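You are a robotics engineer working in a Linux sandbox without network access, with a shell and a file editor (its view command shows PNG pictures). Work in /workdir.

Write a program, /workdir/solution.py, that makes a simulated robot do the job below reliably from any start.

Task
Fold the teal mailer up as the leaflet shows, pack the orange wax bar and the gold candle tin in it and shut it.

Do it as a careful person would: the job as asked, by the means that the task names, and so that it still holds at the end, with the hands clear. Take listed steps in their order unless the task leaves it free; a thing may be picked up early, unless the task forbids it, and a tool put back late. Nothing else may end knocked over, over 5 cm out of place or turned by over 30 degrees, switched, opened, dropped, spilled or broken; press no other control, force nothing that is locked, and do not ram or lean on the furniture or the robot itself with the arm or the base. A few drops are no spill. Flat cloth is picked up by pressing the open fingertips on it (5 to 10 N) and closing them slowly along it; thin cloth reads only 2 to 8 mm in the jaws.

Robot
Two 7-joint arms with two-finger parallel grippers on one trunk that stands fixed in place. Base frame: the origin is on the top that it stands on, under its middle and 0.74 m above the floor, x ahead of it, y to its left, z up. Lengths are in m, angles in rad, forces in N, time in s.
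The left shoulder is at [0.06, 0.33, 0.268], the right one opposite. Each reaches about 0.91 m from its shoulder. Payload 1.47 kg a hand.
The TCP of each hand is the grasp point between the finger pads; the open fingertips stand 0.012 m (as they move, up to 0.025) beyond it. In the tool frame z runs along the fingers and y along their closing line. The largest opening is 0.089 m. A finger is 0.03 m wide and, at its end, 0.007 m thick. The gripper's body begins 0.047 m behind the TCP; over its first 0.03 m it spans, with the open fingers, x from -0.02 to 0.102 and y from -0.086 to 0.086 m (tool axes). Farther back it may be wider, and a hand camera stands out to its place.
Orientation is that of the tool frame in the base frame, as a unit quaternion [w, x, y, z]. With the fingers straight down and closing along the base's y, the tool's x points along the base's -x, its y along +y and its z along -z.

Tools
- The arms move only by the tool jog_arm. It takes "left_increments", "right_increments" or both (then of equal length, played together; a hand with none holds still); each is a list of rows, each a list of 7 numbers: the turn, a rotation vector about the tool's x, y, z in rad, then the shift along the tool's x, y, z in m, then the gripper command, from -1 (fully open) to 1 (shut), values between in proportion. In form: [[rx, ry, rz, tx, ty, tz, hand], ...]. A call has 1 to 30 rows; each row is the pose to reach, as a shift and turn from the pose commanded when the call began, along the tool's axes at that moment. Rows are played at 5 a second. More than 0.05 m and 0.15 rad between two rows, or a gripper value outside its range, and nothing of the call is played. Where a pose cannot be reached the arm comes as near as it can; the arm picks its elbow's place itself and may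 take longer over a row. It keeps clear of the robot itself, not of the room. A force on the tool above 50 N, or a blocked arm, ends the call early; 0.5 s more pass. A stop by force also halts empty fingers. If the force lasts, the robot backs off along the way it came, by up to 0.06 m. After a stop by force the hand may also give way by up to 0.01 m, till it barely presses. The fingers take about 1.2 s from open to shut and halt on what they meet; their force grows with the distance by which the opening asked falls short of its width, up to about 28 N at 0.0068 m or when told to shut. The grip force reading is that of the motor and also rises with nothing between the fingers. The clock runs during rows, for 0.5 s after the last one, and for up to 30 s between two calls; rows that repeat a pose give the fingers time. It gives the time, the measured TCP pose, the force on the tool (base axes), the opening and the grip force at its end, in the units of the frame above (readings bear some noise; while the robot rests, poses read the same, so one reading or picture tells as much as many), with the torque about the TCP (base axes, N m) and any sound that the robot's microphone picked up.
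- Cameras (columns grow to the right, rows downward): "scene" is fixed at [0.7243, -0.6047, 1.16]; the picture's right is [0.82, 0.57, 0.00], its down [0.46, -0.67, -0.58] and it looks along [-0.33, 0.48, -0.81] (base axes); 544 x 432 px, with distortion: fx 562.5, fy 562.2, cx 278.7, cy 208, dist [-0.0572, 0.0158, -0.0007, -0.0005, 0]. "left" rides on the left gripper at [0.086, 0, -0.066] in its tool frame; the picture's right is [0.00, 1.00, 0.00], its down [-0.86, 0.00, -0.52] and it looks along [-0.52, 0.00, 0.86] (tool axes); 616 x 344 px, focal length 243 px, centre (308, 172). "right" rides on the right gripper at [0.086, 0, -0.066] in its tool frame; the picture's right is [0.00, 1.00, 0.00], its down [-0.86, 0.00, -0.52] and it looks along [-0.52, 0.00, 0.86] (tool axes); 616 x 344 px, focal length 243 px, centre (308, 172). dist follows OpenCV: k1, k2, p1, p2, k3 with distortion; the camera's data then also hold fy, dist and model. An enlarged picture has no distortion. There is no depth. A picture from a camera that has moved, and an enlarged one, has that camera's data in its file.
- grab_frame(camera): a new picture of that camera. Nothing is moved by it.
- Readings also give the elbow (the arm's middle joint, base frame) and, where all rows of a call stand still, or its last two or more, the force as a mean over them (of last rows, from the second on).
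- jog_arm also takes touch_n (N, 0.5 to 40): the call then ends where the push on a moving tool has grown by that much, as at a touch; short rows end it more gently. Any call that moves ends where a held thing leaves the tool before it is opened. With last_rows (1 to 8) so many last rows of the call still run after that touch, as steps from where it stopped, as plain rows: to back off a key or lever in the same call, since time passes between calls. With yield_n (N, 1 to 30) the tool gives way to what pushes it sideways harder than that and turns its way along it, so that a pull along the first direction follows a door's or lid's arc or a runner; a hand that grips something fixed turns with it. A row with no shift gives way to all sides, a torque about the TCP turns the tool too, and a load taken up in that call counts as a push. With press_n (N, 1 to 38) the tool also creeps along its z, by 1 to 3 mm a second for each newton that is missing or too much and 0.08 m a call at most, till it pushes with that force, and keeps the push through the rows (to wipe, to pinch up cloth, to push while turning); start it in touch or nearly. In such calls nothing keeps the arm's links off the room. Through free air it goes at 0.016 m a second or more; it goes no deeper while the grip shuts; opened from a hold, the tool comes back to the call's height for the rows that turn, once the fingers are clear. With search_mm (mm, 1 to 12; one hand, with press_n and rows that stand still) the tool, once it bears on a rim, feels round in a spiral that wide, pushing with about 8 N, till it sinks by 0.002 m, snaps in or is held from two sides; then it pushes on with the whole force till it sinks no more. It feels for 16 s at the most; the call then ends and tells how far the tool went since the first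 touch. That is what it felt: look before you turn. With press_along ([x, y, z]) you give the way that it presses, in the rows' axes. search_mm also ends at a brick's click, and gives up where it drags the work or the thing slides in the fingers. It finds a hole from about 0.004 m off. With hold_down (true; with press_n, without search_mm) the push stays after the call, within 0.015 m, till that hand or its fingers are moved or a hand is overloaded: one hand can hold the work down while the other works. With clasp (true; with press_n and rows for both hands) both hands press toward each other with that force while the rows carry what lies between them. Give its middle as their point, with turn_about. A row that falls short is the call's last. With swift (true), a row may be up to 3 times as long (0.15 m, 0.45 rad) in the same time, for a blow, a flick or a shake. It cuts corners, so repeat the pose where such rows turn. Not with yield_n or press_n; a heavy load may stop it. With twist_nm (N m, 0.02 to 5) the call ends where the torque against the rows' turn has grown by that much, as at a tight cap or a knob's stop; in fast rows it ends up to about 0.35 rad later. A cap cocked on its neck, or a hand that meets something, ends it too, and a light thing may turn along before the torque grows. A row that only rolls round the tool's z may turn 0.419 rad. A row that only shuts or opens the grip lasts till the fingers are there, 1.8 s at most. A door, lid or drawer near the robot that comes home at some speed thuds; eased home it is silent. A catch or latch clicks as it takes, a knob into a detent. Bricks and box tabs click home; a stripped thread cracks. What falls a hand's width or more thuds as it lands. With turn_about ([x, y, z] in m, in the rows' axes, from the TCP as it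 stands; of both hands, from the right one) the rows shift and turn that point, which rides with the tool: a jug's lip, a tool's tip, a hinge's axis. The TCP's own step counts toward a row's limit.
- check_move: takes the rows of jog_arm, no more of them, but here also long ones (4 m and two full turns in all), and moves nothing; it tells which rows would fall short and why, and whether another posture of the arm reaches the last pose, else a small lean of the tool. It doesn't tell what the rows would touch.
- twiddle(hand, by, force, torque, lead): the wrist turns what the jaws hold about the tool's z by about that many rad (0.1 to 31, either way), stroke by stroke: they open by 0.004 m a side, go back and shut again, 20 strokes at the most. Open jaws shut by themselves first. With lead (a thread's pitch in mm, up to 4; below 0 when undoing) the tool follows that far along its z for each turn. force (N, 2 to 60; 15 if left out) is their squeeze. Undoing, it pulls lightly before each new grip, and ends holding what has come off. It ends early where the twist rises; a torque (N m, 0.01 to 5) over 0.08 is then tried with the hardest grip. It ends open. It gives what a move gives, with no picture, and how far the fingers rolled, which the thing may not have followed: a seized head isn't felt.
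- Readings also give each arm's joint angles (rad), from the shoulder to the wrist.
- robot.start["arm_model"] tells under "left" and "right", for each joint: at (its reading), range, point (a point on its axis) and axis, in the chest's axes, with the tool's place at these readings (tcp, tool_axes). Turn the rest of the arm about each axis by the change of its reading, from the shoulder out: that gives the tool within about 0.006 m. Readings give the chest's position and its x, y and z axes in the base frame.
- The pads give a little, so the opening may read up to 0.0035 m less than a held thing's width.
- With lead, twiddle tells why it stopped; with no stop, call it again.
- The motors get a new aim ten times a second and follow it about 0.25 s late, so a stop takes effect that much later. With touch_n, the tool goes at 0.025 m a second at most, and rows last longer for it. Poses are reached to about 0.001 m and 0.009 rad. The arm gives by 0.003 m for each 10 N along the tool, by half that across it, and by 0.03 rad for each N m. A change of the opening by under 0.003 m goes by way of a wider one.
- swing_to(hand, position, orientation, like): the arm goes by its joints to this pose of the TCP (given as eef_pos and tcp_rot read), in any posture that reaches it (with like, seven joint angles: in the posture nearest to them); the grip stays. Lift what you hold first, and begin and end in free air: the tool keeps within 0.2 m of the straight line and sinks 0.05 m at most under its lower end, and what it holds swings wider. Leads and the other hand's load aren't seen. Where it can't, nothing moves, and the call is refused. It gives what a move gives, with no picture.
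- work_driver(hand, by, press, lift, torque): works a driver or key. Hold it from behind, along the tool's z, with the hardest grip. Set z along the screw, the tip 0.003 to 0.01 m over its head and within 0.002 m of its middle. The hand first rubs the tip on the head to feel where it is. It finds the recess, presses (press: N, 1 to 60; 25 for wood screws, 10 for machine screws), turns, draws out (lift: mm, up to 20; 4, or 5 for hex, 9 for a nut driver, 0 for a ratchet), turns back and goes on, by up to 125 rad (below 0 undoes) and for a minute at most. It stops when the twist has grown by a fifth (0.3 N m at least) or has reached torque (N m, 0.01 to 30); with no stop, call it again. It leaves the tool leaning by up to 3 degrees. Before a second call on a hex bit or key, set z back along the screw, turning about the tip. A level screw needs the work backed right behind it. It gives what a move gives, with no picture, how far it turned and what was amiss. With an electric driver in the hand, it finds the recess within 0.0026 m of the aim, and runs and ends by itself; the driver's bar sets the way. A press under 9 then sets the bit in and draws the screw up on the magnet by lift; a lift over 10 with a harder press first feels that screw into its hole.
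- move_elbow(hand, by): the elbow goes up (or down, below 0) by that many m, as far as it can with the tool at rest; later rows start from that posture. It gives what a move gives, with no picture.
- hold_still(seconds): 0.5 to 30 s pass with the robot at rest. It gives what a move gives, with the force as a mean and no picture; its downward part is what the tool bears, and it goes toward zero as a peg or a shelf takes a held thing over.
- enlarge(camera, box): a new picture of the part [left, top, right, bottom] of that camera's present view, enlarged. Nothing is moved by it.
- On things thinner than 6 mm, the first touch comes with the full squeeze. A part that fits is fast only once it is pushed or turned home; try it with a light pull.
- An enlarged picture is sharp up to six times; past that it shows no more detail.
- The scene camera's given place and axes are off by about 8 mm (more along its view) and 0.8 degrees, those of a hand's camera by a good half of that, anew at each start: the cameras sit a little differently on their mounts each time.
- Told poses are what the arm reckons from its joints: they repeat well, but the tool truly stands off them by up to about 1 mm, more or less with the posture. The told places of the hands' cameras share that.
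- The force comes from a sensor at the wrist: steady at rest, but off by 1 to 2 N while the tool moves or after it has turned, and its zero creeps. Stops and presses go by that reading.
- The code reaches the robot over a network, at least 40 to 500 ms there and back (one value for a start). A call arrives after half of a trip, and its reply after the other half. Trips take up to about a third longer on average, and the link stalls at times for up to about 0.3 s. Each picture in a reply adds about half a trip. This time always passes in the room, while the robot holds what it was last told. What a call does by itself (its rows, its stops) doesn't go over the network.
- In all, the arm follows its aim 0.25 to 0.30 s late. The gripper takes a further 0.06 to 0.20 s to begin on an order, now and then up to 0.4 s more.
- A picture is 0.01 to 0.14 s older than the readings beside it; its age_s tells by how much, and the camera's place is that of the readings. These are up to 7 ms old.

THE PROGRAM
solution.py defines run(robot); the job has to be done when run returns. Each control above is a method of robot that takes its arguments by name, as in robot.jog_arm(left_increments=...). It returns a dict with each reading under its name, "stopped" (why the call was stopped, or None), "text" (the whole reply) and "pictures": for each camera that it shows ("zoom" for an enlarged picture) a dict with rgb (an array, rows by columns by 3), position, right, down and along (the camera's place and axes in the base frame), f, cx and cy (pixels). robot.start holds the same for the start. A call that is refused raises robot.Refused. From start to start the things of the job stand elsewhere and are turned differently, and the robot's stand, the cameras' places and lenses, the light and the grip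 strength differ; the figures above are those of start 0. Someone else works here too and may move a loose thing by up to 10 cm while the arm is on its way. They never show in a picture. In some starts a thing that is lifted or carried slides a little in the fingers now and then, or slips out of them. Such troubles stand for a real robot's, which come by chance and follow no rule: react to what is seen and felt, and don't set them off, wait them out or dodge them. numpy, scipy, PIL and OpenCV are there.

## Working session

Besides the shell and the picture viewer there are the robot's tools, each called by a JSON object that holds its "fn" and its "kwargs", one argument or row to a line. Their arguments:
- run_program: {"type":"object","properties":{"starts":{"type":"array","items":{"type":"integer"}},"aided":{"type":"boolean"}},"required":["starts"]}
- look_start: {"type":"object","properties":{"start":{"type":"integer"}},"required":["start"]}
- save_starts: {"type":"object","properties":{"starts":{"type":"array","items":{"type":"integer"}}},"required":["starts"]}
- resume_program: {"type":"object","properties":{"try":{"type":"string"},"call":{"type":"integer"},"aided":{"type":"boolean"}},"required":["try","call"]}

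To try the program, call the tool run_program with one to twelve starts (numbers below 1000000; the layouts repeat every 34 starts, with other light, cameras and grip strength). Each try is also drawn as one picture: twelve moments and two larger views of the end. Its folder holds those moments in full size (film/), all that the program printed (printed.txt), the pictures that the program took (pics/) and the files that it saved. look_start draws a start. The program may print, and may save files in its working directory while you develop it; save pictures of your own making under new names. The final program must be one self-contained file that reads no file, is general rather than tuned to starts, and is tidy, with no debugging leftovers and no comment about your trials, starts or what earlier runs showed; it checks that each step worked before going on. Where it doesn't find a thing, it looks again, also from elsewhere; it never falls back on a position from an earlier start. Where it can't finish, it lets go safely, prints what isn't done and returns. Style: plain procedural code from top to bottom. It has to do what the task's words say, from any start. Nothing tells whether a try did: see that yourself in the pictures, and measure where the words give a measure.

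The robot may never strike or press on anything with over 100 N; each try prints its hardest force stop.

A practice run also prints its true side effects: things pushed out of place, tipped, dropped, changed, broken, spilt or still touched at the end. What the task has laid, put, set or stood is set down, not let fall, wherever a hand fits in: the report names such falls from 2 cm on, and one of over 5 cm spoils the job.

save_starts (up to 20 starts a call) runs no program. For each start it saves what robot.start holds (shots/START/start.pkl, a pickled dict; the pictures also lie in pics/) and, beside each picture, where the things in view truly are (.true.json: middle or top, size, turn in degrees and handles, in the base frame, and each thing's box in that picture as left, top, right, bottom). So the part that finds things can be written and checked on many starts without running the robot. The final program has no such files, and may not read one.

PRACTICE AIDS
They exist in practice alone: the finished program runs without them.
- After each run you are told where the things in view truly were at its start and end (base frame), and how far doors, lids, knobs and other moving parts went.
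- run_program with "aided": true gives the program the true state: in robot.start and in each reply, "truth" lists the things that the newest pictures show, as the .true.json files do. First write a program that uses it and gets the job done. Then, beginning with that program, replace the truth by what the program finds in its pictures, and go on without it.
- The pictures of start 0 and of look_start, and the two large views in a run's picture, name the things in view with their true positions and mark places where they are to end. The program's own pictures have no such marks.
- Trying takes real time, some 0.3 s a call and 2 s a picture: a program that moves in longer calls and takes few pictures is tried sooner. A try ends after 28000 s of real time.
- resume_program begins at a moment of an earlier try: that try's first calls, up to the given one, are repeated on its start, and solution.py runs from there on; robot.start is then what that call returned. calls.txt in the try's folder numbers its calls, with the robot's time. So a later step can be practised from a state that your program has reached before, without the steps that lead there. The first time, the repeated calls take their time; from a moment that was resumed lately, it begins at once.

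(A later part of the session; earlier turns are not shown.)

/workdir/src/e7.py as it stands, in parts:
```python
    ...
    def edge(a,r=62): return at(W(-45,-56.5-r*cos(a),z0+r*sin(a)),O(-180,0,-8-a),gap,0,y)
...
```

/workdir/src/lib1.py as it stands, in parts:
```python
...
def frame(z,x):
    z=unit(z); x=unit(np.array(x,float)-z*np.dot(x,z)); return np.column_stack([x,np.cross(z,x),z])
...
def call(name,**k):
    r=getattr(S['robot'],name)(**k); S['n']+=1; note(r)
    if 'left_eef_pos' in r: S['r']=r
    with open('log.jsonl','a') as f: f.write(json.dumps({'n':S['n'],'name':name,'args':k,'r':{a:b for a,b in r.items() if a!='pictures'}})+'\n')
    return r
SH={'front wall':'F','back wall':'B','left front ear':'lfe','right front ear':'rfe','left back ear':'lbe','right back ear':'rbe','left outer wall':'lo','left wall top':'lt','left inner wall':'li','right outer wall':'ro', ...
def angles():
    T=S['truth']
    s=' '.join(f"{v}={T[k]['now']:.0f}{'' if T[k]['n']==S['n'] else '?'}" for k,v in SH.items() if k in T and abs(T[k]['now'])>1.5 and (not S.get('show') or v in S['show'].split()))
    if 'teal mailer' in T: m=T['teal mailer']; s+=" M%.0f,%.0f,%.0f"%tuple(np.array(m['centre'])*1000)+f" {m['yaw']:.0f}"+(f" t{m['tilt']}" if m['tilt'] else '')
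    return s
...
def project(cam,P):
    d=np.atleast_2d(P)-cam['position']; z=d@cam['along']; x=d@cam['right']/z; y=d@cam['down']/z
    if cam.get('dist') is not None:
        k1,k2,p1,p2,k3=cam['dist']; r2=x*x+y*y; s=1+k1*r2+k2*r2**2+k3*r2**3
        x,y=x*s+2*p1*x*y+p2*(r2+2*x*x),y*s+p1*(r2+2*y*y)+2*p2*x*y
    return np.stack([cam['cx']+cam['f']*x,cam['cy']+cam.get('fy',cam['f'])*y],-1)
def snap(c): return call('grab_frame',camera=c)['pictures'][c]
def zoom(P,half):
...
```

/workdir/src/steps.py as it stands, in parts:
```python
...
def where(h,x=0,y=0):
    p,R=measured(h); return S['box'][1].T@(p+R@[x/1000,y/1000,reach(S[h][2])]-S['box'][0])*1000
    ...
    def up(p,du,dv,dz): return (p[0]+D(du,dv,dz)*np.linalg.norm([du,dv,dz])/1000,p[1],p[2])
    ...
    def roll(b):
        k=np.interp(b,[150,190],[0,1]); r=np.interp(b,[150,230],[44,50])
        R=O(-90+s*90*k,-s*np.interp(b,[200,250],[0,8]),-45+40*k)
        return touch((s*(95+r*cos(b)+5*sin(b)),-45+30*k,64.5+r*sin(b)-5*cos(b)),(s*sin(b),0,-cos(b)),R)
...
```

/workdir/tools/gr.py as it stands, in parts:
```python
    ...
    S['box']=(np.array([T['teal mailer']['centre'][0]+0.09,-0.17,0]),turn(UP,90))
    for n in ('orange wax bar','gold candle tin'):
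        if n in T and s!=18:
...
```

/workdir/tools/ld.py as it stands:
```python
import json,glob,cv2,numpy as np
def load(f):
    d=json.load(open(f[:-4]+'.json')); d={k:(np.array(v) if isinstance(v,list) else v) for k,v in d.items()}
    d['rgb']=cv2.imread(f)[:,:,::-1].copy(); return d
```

View /workdir/view/a.png

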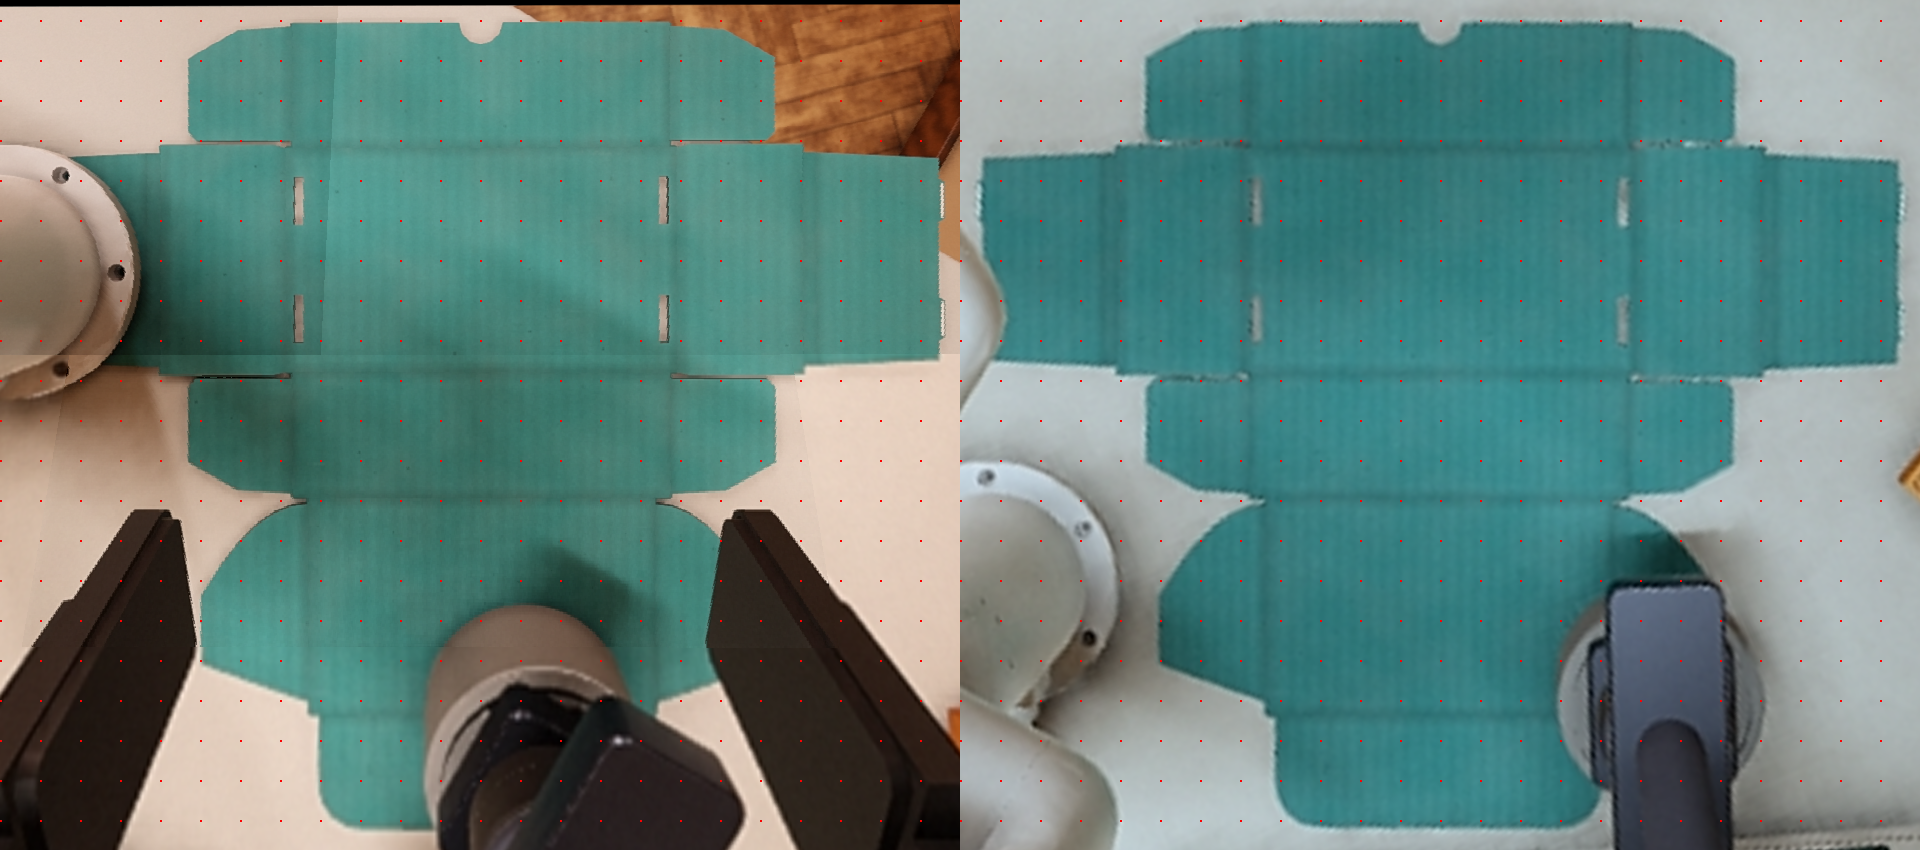

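```bash
cd /workdir && mkdir -p prog && cat > prog/a_base.py <<'E'
"""Fold the teal mailer, pack the wax bar and the candle tin in it, and shut it.

Lengths are in mm and angles in degrees. A pose is (TCP position, tool axes, finger gap).
The mailer's frame has its origin under the middle of its floor: u runs along the front
wall toward the robot's left, v toward the lid, z up. A side is +1 (+u) or -1 (-u).
Flat card cannot be lifted off the table, so panels are lifted where they overhang its edge.
"""
import itertools

import cv2
import numpy as np
from scipy import ndimage
from scipy.spatial.transform import Rotation

HAND = {1: "left", -1: "right"}
SIDE = {"left": 1, "right": -1}
UP = np.array([0.0, 0.0, 1.0])
WORK_Y = -150

state = {}


# ---------------------------------------------------------------- geometry

def sin(angle):
    return np.sin(np.radians(angle))


def cos(angle):
    return np.cos(np.radians(angle))


def tan(angle):
    return np.tan(np.radians(angle))


def atan2(y, x):
    return np.degrees(np.arctan2(y, x))


def length(vector):
    return float(np.linalg.norm(vector))


def unit(vector):
    return np.array(vector, float) / length(vector)


def rotation(vector):
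    return cv2.Rodrigues(np.array(vector, float))[0]


def rotation_vector(matrix):
    return Rotation.from_matrix(matrix).as_rotvec()


def turn(axis, angle):
    return rotation(unit(axis) * np.radians(angle))


def box_axes():
    return turn(UP, state["box"][2])


def to_base(point):
    return box_axes() @ np.array(point, float) + [state["box"][0], state["box"][1], 0]


def to_box(point):
    return box_axes().T @ (point - np.array([state["box"][0], state["box"][1], 0]))


def pointing_down(heading, lean=0):
    """Tool axes with the camera toward a heading of the base frame, leaning that way."""
    return turn(UP, heading) @ turn([0, 1, 0], lean) @ np.diag([1.0, -1.0, -1.0])


def stance(heading, lean_u=0, lean_v=0):
    """Tool axes with the camera toward a heading from +u and the wrist leaning along u and v."""
    axis = np.cross(UP, [tan(lean_u), tan(lean_v), 0])
    lean = turn(axis, atan2(length(axis), 1)) if length(axis) > 1e-9 else np.eye(3)
    return box_axes() @ lean @ pointing_down(heading)


def outward(side, lean_out=0, lean_v=0, forward=0):
    """A stance with the camera toward the given side, turned to the front by `forward`."""
    return stance(-90 + side * (90 - forward), side * lean_out, lean_v)


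def tip_reach(gap):
    """How far the fingertips stand beyond the TCP at this gap."""
    return np.sqrt(55 ** 2 - (gap / 2 - 9) ** 2) - 30


def tip(point, axes, gap=0, part=(0, 0, 0)):
    """The pose that puts a part of the fingertips (tool axes) at a point of the mailer's frame."""
    return to_base(point) - axes @ (np.array(part, float) + UP * tip_reach(gap)), axes, gap


def tip_against(point, normal, axes):
    """The pose in which the nearest corner of the shut fingertips touches a face at a point."""
    facing = np.clip(axes.T @ box_axes() @ np.array(normal, float) / 0.25, -1, 1)
    return tip(point, axes, 0, facing * [-15, -7, 0])


def shifted(pose, du=0, dv=0, dz=0):
    return pose[0] + box_axes() @ [du, dv, dz], pose[1], pose[2]


def with_gap(pose, gap):
    return pose[0], pose[1], gap


def pitched(pose, v, z, angle):
    """The pose turned forward about the line along u through (v, z)."""
    pivot, matrix = to_base((0, v, z)), turn(box_axes()[:, 0], angle)
    return pivot + matrix @ (pose[0] - pivot), matrix @ pose[1], pose[2]


# ---------------------------------------------------------------- arm model

def arm_links(hand, joints):
    """Joint points, joint axes, TCP and tool axes for these joint readings."""
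    model = state["model"][hand]
    matrix, shift, points, axes = np.eye(3), state["chest"], [], []
    for zero, point, axis, joint in zip(model["at"], model["point"], model["axis"], joints):
        point, axis = np.array(point) * 1000, np.array(axis)
        points.append(matrix @ point + shift)
        axes.append(matrix @ axis)
        step = rotation(axis * (joint - zero))
        shift, matrix = shift + matrix @ (point - step @ point), matrix @ step
    tcp = matrix @ model["tcp"] * 1000 + shift
    return np.array(points), np.array(axes), tcp, matrix @ np.array(model["tool_axes"]).T


def solve_joints(hand, joints, pose, steps, elbow_free=True):
    """Move the model's joints toward a pose; also gives the distance that is left."""
    for _ in range(steps):
        points, axes, tcp, tool = arm_links(hand, joints)
        error = np.r_[pose[0] - tcp, 300 * rotation_vector(pose[1] @ tool.T)]
        slope = np.vstack([np.cross(axes, tcp - points).T, 300 * axes.T])
        slope[:, 2] *= elbow_free
        change = slope.T @ np.linalg.solve(slope @ slope.T + 30 * np.eye(6), error)
        joints = joints + change * 0.6 / max(0.6, np.abs(change).max())
    return joints, length(error)


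def plain_posture(hand, pose):
    """Joints that reach a pose with the elbow straight up."""
    wrist = pose[0] - 250 * pose[1][:, 2] - state["shoulder"][hand]
    guess = np.array([-SIDE[hand] * np.arctan2(wrist[1], wrist[0]), 0.2, 0, 2.2, 0, 0.8, 0])
    return solve_joints(hand, guess, pose, 25, elbow_free=False)[0]


# ---------------------------------------------------------------- motion

def command(name, **arguments):
    reply = getattr(state["robot"], name)(**arguments)
    if "left_eef_pos" in reply:
        state["reading"] = reply
    state["clicks"] += reply["text"].count("click")
    return reply


def gap_of(hand):
    return state["reading"][hand + "_finger_gap"] * 1000


def force_on(hand):
    """The force on the tool, in the mailer's axes."""
    return box_axes().T @ state["reading"][hand + "_force"]


def measured(hand):
    w, x, y, z = state["reading"][hand + "_tcp_rot"]
    position = np.array(state["reading"][hand + "_eef_pos"]) * 1000
    return position, Rotation.from_quat([x, y, z, w]).as_matrix(), gap_of(hand)


def rows_between(start, end, speed, count=None):
    spin = rotation_vector(start[1].T @ end[1])
    count = count or int(5 * max(length(end[0] - start[0]) / speed, length(spin) / 0.65)) + 1
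    return [(start[0] + (end[0] - start[0]) * k / count, start[1] @ rotation(spin * k / count), end[2])
            for k in range(1, count + 1)]


def play(paths, **options):
    """Play up to 30 rows of poses for one hand or both; gives why they stopped, or ''."""
    for hand, path in paths.items():
        origin, axes, _ = state[hand]
        options[hand + "_increments"] = [
            np.r_[rotation_vector(axes.T @ tool), axes.T @ (position - origin) / 1000,
                  np.clip(1 - gap / 44.5, -1, 1)].tolist() for position, tool, gap in path]
    reply = command("jog_arm", **options)
    for hand, path in paths.items():
        short = any(key.startswith(hand + " hand out of") for key in reply)
        state[hand] = with_gap(measured(hand), path[-1][2]) if reply["stopped"] or short else path[-1]
    return reply["stopped"] or ""


def move(routes, speed=200):
    """Lead the hands through their lists of poses at the same time."""
    paths = {hand: [row for start, end in zip([state[hand]] + list(poses), poses)
                    for row in rows_between(start, end, speed)] for hand, poses in routes.items()}
    count = max(len(path) for path in paths.values())
    paths = {hand: path + path[-1:] * (count - len(path)) for hand, path in paths.items()}
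    for first in range(0, count, 30):
        stopped = play({hand: path[first:first + 30] for hand, path in paths.items()})
        if "held thing" in stopped:
            done = int(stopped.split("in row ")[1].split()[0]) if "in row " in stopped else 30
            return move({hand: path[min(count, first + done) - 1:] for hand, path in paths.items()})
        if stopped:
            raise RuntimeError("a move was stopped: " + stopped)


def go(hand, *poses, speed=200):
    move({hand: poses}, speed)


def set_gap(hand, gap):
    go(hand, with_gap(state[hand], gap))


def swing(hand, pose):
    """Reach a pose by the joints, which also straightens the arm's posture."""
    x, y, z, w = Rotation.from_matrix(pose[1]).as_quat().tolist()
    try:
        reply = command("swing_to", hand=hand, position=(pose[0] / 1000).tolist(),
                        orientation=[w, x, y, z], like=plain_posture(hand, pose).tolist())
        state[hand] = with_gap(measured(hand) if reply["stopped"] else pose, state[hand][2])
    except state["robot"].Refused:
        pass
    go(hand, pose)


def dwell(seconds):
    command("hold_still", seconds=seconds)


E
cat > prog/b_vision.py <<'E'
# ---------------------------------------------------------------- the mailer's shape

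def blank_panels():
    """name: (parent, a point of its crease, the way it extends, its outline), all lying flat."""
    def both_halves(half):
        return half + [(-u, v) for u, v in reversed(half)]

    panels = {
        "floor": (None, None, None, both_halves([(98.3, -56.5), (98.3, 56.5)])),
        "front": ("floor", (0, -56.5), (0, -1), both_halves([(95, -56.5), (95, -119), (10, -119), (5, -109)])),
        "back": ("floor", (0, 56.5), (0, 1), both_halves([(95, 56.5), (95, 119.1)])),
        "lid": ("back", (0, 119.1), (0, 1), both_halves([(87.2, 119.1), (87.2, 229.5)])),
        "flap": ("lid", (0, 229.5), (0, 1), both_halves([(81, 229.5), (80, 268), (75, 279), (64, 284)]))}
    ear = [(95, 59.5), (141, 59.5), (146.5, 64), (146.5, 101), (121, 115), (95, 116.5)]
    wing = [(87.2, 121.5), (100, 125), (112, 133), (124, 145), (139.5, 168), (139.5, 201), (87.2, 221)]
    for side in (1, -1):
        for name, parent, outline in (
                ("front ear", "front", [(u, -v) for u, v in ear]),
                ("back ear", "back", ear),
                ("wing", "lid", wing),
                ("outer", "floor", [(98.3, -57.5), (161.3, -57.5), (161.3, 57.5), (98.3, 57.5)]),
                ("top", ("outer", side), [(161.3, -53.5), (168.1, -53.5), (168.1, 53.5), (161.3, 53.5)]),
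                ("inner", ("top", side), [(168.1, -53.5), (229, -50), (229, 50), (168.1, 53.5)])):
            panels[name, side] = (parent, (side * outline[0][0], 0), (side, 0),
                                  [(side * u, v) for u, v in outline])
    return panels


PANELS = blank_panels()


def folded_panels(fold):
    """Each panel's corners and normal in the mailer's frame, for these crease angles."""
    placed, shape = {}, []
    for name, (parent, crease, way, outline) in PANELS.items():
        matrix, shift = placed.get(parent, (np.eye(3), 1.5 * UP))
        if fold.get(name):
            step, pivot = turn([way[1], -way[0], 0], fold[name]), np.r_[crease, 0]
            matrix, shift = matrix @ step, shift + matrix @ (pivot - step @ pivot)
        placed[name] = matrix, shift
        shape.append((np.array(outline) @ matrix[:, :2].T + shift, matrix[:, 2]))
    return shape


# ---------------------------------------------------------------- cameras

def take_view(hand):
    """A picture from a hand's camera, sorted into teal, warm-coloured and black parts."""
    view = dict(command("grab_frame", camera=hand)["pictures"][hand], hand=hand)
    rgb = cv2.GaussianBlur(view["rgb"].astype(np.float32), (0, 0), 0.6)
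    palest = rgb[rgb.min(2) >= np.percentile(rgb.min(2), 85)]
    white = state["white"].setdefault(hand, np.median(palest, 0))
    red, green, blue = np.moveaxis(rgb * white.mean() / white, 2, 0)
    view["teal"] = (green - red) / (green + red + 20) - 0.1
    view["warm"] = (red - blue) / (red + blue + 20) > 0.25
    view["hue"] = (green - blue) / np.maximum(red - blue, 1)
    view["black"] = (red < 0.4 * palest.mean()) & (red < 1.7 * blue + 10) & (view["teal"] < 0)
    votes = np.where(view["teal"] > 0, 1, np.where(view["black"], 0, -1)).astype(np.float32)
    view["votes"] = cv2.resize(votes, None, fx=0.25, fy=0.25, interpolation=cv2.INTER_AREA)
    return view


def camera_of(view, mounts=None):
    """The camera's place and axes, corrected for how it sits on its mount."""
    mount = (mounts or state["mounts"])[view["hand"]]
    axes = np.column_stack([view["right"], view["down"], view["along"]])
    return np.array(view["position"]) * 1000 + axes @ mount[:3], axes @ rotation(np.radians(mount[3:]))


def to_pixels(view, camera, points):
    seen = (points - camera[0]) @ camera[1]
    return view["f"] * seen[:, :2] / np.maximum(seen[:, 2:], 5) + [view["cx"], view["cy"]]


def to_plane(view, pixels, height):
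    """Where the rays through these pixels meet a level plane."""
    place, axes = camera_of(view)
    rays = np.c_[(pixels - [view["cx"], view["cy"]]) / view["f"], np.ones(len(pixels))] @ axes.T
    return place + rays * (height - place[2]) / np.minimum(rays[:, 2:], -1e-3)


def sample(image, pixels, outside=np.nan):
    return ndimage.map_coordinates(image.astype(np.float32), [pixels[..., 1], pixels[..., 0]],
                                   order=1, cval=outside)


def climb(score, start, steps, rounds):
    """Maximise a score by trying steps along each number, halving them round by round."""
    best = np.array(start, float)
    top = score(best)
    for size in 0.5 ** np.arange(rounds):
        for _ in range(12):
            trials = [best + sign * size * step for step in np.diag(steps) for sign in (1, -1)]
            scores = [score(trial) for trial in trials]
            if max(scores) <= top:
                break
            best, top = trials[int(np.argmax(scores))], max(scores)
    return best, top


# ---------------------------------------------------------------- seeing the mailer

def seen_faces(view, box, shape, mounts=None):
    """The camera and the card faces turned toward it, in the frame of a mailer lying at `box`."""
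    place, axes = camera_of(view, mounts)
    back = turn(UP, -box[2])
    place = back @ (place - [box[0], box[1], 0])
    return (place, back @ axes), [corners + 1.5 * normal * np.sign((place - corners[0]) @ normal)
                                  for corners, normal in shape]


def silhouette(view, box, shape, shrink):
    camera, faces = seen_faces(view, box, shape)
    mask = np.zeros(np.array(view["teal"].shape) // shrink, np.uint8)
    for face in faces:
        pixels = (to_pixels(view, camera, face) + 0.5) / shrink - 0.5
        cv2.fillPoly(mask, [np.round(pixels * 16).astype(np.int32)], 1, shift=4)
    return mask


def overlap(views, box, shape):
    return sum(view["votes"][silhouette(view, box, shape, 4) > 0].sum() for view in views)


def outline_pixels(view, box, shape, mounts, slide=0.0):
    """Pixels of points 5 mm apart along all panel edges."""
    camera, faces = seen_faces(view, box, shape, mounts)
    starts = np.vstack(faces)
    edges = np.vstack([np.roll(face, -1, 0) for face in faces]) - starts
    counts = (np.linalg.norm(edges, axis=1) / 5 + 0.13).astype(int)
    along = np.concatenate([(np.arange(count) + 0.5 + slide) / count for count in counts])
    return to_pixels(view, camera, starts.repeat(counts, 0) + edges.repeat(counts, 0) * along[:, None])


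def match_outline(view, box, shape, mounts, span):
    """Which outline points can be seen, their normals, and how far out the teal's rim lies (nan: none)."""
    pixels = outline_pixels(view, box, shape, mounts)
    normals = (outline_pixels(view, box, shape, mounts, 0.1) - pixels) @ [[0, 1], [-1, 0]]
    normals /= np.linalg.norm(normals, axis=1, keepdims=True) + 1e-9
    mask = silhouette(view, box, shape, 1)
    facing = sample(mask, pixels - 2.5 * normals) - sample(mask, pixels + 2.5 * normals)
    chosen = np.flatnonzero(np.abs(np.nan_to_num(facing)) > 0.9)
    normals = normals[chosen] * np.sign(facing[chosen, None])
    steps = np.arange(-span - 2.0, span + 3)
    probes = pixels[chosen, None] + normals[:, None] * steps[:, None]
    teal, black = sample(view["teal"], probes), sample(view["black"], probes, 1) > 0.5
    inner, outer = teal[:, 1:-3], teal[:, 2:-2]
    rim = (inner > 0) & (outer <= 0) & (teal[:, :-4] > 0) & (teal[:, 4:] <= 0) & ~black[:, 4:]
    offsets = np.where(rim, steps[1:-3] + inner / np.maximum(inner - outer, 1e-6), np.inf)
    offsets = np.take_along_axis(offsets, np.abs(offsets).argmin(1)[:, None], 1)[:, 0]
    clear = ~(black[:, span] | black[:, span + 4]) | (np.abs(offsets) < 2)
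    return chosen[clear], normals[clear], np.where(np.isfinite(offsets), offsets, np.nan)[clear]


def fit_outline(views, box, calibrate):
    """Fit the mailer's place, its bent creases and perhaps the camera mounts to the teal's rim.

    Gives the share of the visible outline that matches, then box, fold and mounts.
    """
    bent = list(state["fold"])
    spread = np.r_[15, 15, 6, [4] * len(bent), [3, 3, 3, 0.3, 0.3, 0.3] * 2 * calibrate]

    def unpack(numbers):
        change = numbers * spread
        fold = {name: state["fold"][name] + change[3 + k] for k, name in enumerate(bent)}
        mounts = dict(zip(SIDE, change[-12:].reshape(2, 6))) if calibrate else state["mounts"]
        return box + change[:3], fold, mounts

    def along_normals(numbers):
        place, fold, mounts = unpack(numbers)
        shape = folded_panels(fold)
        return np.concatenate([(outline_pixels(view, place, shape, mounts)[chosen] * normals).sum(1)
                               for view, (chosen, normals, _) in zip(views, matches)])

    numbers, nudges = np.zeros(len(spread)), np.eye(len(spread))
    for span in (16, 12, 8, 5, 3, 3):
        place, fold, mounts = unpack(numbers)
        matches = [match_outline(view, place, folded_panels(fold), mounts, span) for view in views]
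        offsets = np.nan_to_num(np.concatenate([match[2] for match in matches]), nan=1e3)
        weights = 0.3 / (1 + (offsets / (0.45 * span)) ** 2) ** 2
        here = along_normals(numbers)
        slope = np.array([along_normals(numbers + 0.01 * nudge) - here for nudge in nudges]) / 0.01
        numbers = numbers + np.linalg.solve((slope * weights) @ slope.T + nudges,
                                            (slope * weights) @ offsets - numbers)
    return ((np.abs(offsets) < 2).sum() / max(len(offsets), 80),) + unpack(numbers)


def search_mailer(views, reach, swivel):
    """The place near the expected one at which the mailer's shape covers the most teal."""
    shape = folded_panels(state["fold"])
    shifts, swivels = np.arange(-reach, reach + 1, 50), np.arange(-swivel, swivel + 1, 20)
    grid = [state["box"] + change for change in itertools.product(shifts, shifts, swivels)]
    grid.sort(key=lambda box: -overlap(views, box, shape))
    peaks = [climb(lambda box: overlap(views, box, shape), box, [20, 20, 8], 4) for box in grid[:4]]
    return max(peaks, key=lambda peak: peak[1])[0]


def look():
    """Find the mailer again with both hand cameras; gives the views, or None if it is not seen."""
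    views = [take_view(hand) for hand in SIDE]
    fits = [fit_outline(views, state["box"], False)]
    if fits[0][0] < 0.7:
        fits.append(fit_outline(views, search_mailer(views, 100, 40), False))
    share, box, fold, _ = max(fits, key=lambda fit: fit[0])
    if share < 0.45:
        return None
    state["box"], state["fold"] = box, fold
    return views


def crease_angle(views, name, candidates):
    """The candidate angle of a crease that suits the views best; the first one wins a near tie."""
    scores = [overlap(views, state["box"], folded_panels({**state["fold"], name: angle}))
              for angle in candidates]
    scores[0] += 6
    return candidates[int(np.argmax(scores))]


def find_table_edge(views):
    """The x at which the pale table top ends in front of the work place, or None."""
    xs, ys = np.arange(200.0, 600), np.arange(WORK_Y - 150.0, WORK_Y + 200, 5)
    grid = np.array([(x, y, 0) for y in ys for x in xs])
    found = []
    for view in views:
        pixels = to_pixels(view, camera_of(view), grid).reshape(len(ys), len(xs), 2)
        blue = np.where((view["teal"] > 0) | view["black"], np.nan, view["rgb"][..., 2])
        profile = sample(blue, pixels)
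        drop = np.nan_to_num(profile[:, :-6] - profile[:, 6:])
        found += list(xs[drop.argmax(1) + 3][drop.max(1) > 0.2 * state["white"][view["hand"]][2]])
    found = np.array(found)
    agreeing = max((found[np.abs(found - x) < 5] for x in found), key=len, default=[])
    return float(np.median(agreeing)) if len(agreeing) >= 20 else None


# ---------------------------------------------------------------- seeing the goods

GOODS = {
    "wax bar": {"rim": np.array([(45, 21), (-45, 21), (-45, -21), (45, -21)]),
                "height": 17, "width": 42, "hues": (0.25, 0.72), "slot": -32},
    "candle tin": {"rim": np.array([(27 * cos(a), 27 * sin(a)) for a in range(0, 360, 15)]),
                   "height": 20, "width": 54, "hues": (0.55, 1.1), "slot": 32}}


def see_good(view, name, foot=0):
    """(x, y, heading) of a good whose underside is at height `foot`, or None."""
    good, camera = GOODS[name], camera_of(view)
    rows, columns = np.nonzero(view["warm"] & ~view["black"])
    spots = to_plane(view, np.c_[columns, rows], 0)
    on_table = (spots[:, 0] < state["edge"] - 3) & (np.abs(spots[:, 1]) < 470)
    mask = np.zeros(view["warm"].shape, np.uint8)
    mask[rows[on_table], columns[on_table]] = 1
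    labels, _ = ndimage.label(cv2.dilate(mask, np.ones((3, 3), np.uint8)))
    labels *= mask

    def likeness(place):
        rim = good["rim"] @ turn(UP, place[2])[:2, :2].T + place[:2]
        corners = np.vstack([np.c_[rim, np.full(len(rim), foot + z)] for z in (0, good["height"])])
        model = cv2.convexHull(to_pixels(view, camera, corners).astype(np.float32))
        shared = cv2.intersectConvexConvex(model, hull)[0]
        return shared / (cv2.contourArea(model) + cv2.contourArea(hull) - shared)

    best = None, 0.68
    for label in np.flatnonzero(np.bincount(labels.ravel())[1:] > 40) + 1:
        patch = labels == label
        if good["hues"][0] < np.median(view["hue"][patch]) < good["hues"][1]:
            pixels = np.argwhere(patch)[:, ::-1].astype(np.float32)
            hull = cv2.convexHull(pixels)
            x, y, _ = to_plane(view, pixels, foot + good["height"] / 2).mean(0)
            start = max((np.array([x, y, heading]) for heading in range(0, 180, 20)), key=likeness)
            best = max(best, climb(likeness, start, [6, 6, 8], 5), key=lambda fit: fit[1])
    return best[0]


E
cat > tools/off.py <<'E'
# offline helpers: load the program, feed it saved pictures
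import sys,glob,json,os,time; sys.path.insert(0,'/workdir/tools')
from ld import *
import types
M=types.ModuleType('M')
for f in sorted(glob.glob('/workdir/prog/[a-y]_*.py')): exec(compile(open(f).read(),f,'exec'),M.__dict__)
np.set_printoptions(precision=2,suppress=True,linewidth=200)
def reset(): M.state.update(white={},mounts={h:np.zeros(6) for h in M.SIDE},fold={},box=np.array([220,-70,90.]))
def view(f):
    h='left' if 'left' in f else 'right'; M.command=lambda *a,**k:{'pictures':{h:load(f)}}; v=M.take_view(h); v['file']=f; return v
def draw(v,sc=1):
    S=M.state; im=v['rgb'][:,:,::-1].copy(); im[v['black']]=(90,0,90); im=cv2.resize(im,None,fx=sc,fy=sc); sh=M.folded_panels(S['fold'])
    ch,n,off=M.match_outline(v,S['box'],sh,S['mounts'],3); px=M.outline_pixels(v,S['box'],sh,S['mounts'])[ch]
    for p,o in zip(px,off): cv2.circle(im,tuple(np.round((p+.5)*sc-.5).astype(int)),1,(0,255,255) if abs(o)<2 else (0,0,255),-1)
    cv2.putText(im,os.path.basename(v['file'])[:-4],(3,14),0,0.5,(255,0,0),1)
    return im
def sheet(I,c=2):
    I=I+[I[0]*0]*(-len(I)%c); cv2.imwrite('/workdir/view/a.png',np.vstack([np.hstack(I[k:k+c]) for k in range(0,len(I),c)]))
E
cat > /tmp/t1.py <<'E'
import sys; sys.path.insert(0,'tools')
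from off import *
reset(); V=[view(f'runs/041_start13/pics/{n}.png') for n in ('004_left','005_right','008_left','009_right')]
t=time.time(); b=M.search_mailer(V[:2],200,180); print(b,time.time()-t)
t=time.time(); q,b,f,m=M.fit_outline(V,b,True); print(q,b,m,time.time()-t); M.state.update(box=b,mounts=m)
M.state['edge']=M.find_table_edge(V[2:]); print(M.state['edge'],[M.find_table_edge([v]) for v in V])
V+=[view(f'runs/041_start13/pics/{n}.png') for n in ('012_right','019_left','020_right')]
for v in V: print(M.fit_outline([v],b,False)[:2],[M.see_good(v,n) for n in M.GOODS])
sheet([draw(v) for v in V[:4]+V[5:]])
E
python /tmp/t1.py
```

```text
[ 180.  -127.5   59. ] 1.3659839630126953
0.8748435544430538 [ 182.13 -129.32   59.98] {'left': array([ 0.88, -0.98,  5.31, -0.11,  0.27, -0.42]), 'right': array([ 2.41,  3.02, -2.89,  0.17,  0.13, -0.02])} 0.3310227394104004
303.0 [303.0, 302.0, None, 302.0]
(np.float64(0.8102189781021898), array([ 182.05, -129.44,   60.  ])) [array([ 75.42, 230.43, 148.  ]), None]
(np.float64(0.8692579505300353), array([ 182.16, -129.4 ,   59.96])) [array([ 77.17, 228.2 , 144.5 ]), array([229.2 , 195.18,  -0.5 ])]
(np.float64(0.8171206225680934), array([ 181.7 , -129.09,   59.89])) [None, None]
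(np.float64(0.9135338345864662), array([ 182.37, -129.3 ,   60.09])) [None, None]
(np.float64(0.8767605633802817), array([ 181.41, -128.87,   60.04])) [None, array([228.48, 198.32,  12.  ])]
(np.float64(0.5882352941176471), array([ 183.28, -131.07,   60.2 ])) [None, None]
(np.float64(0.6460176991150443), array([ 182.11, -130.81,   60.02])) [None, None]
```

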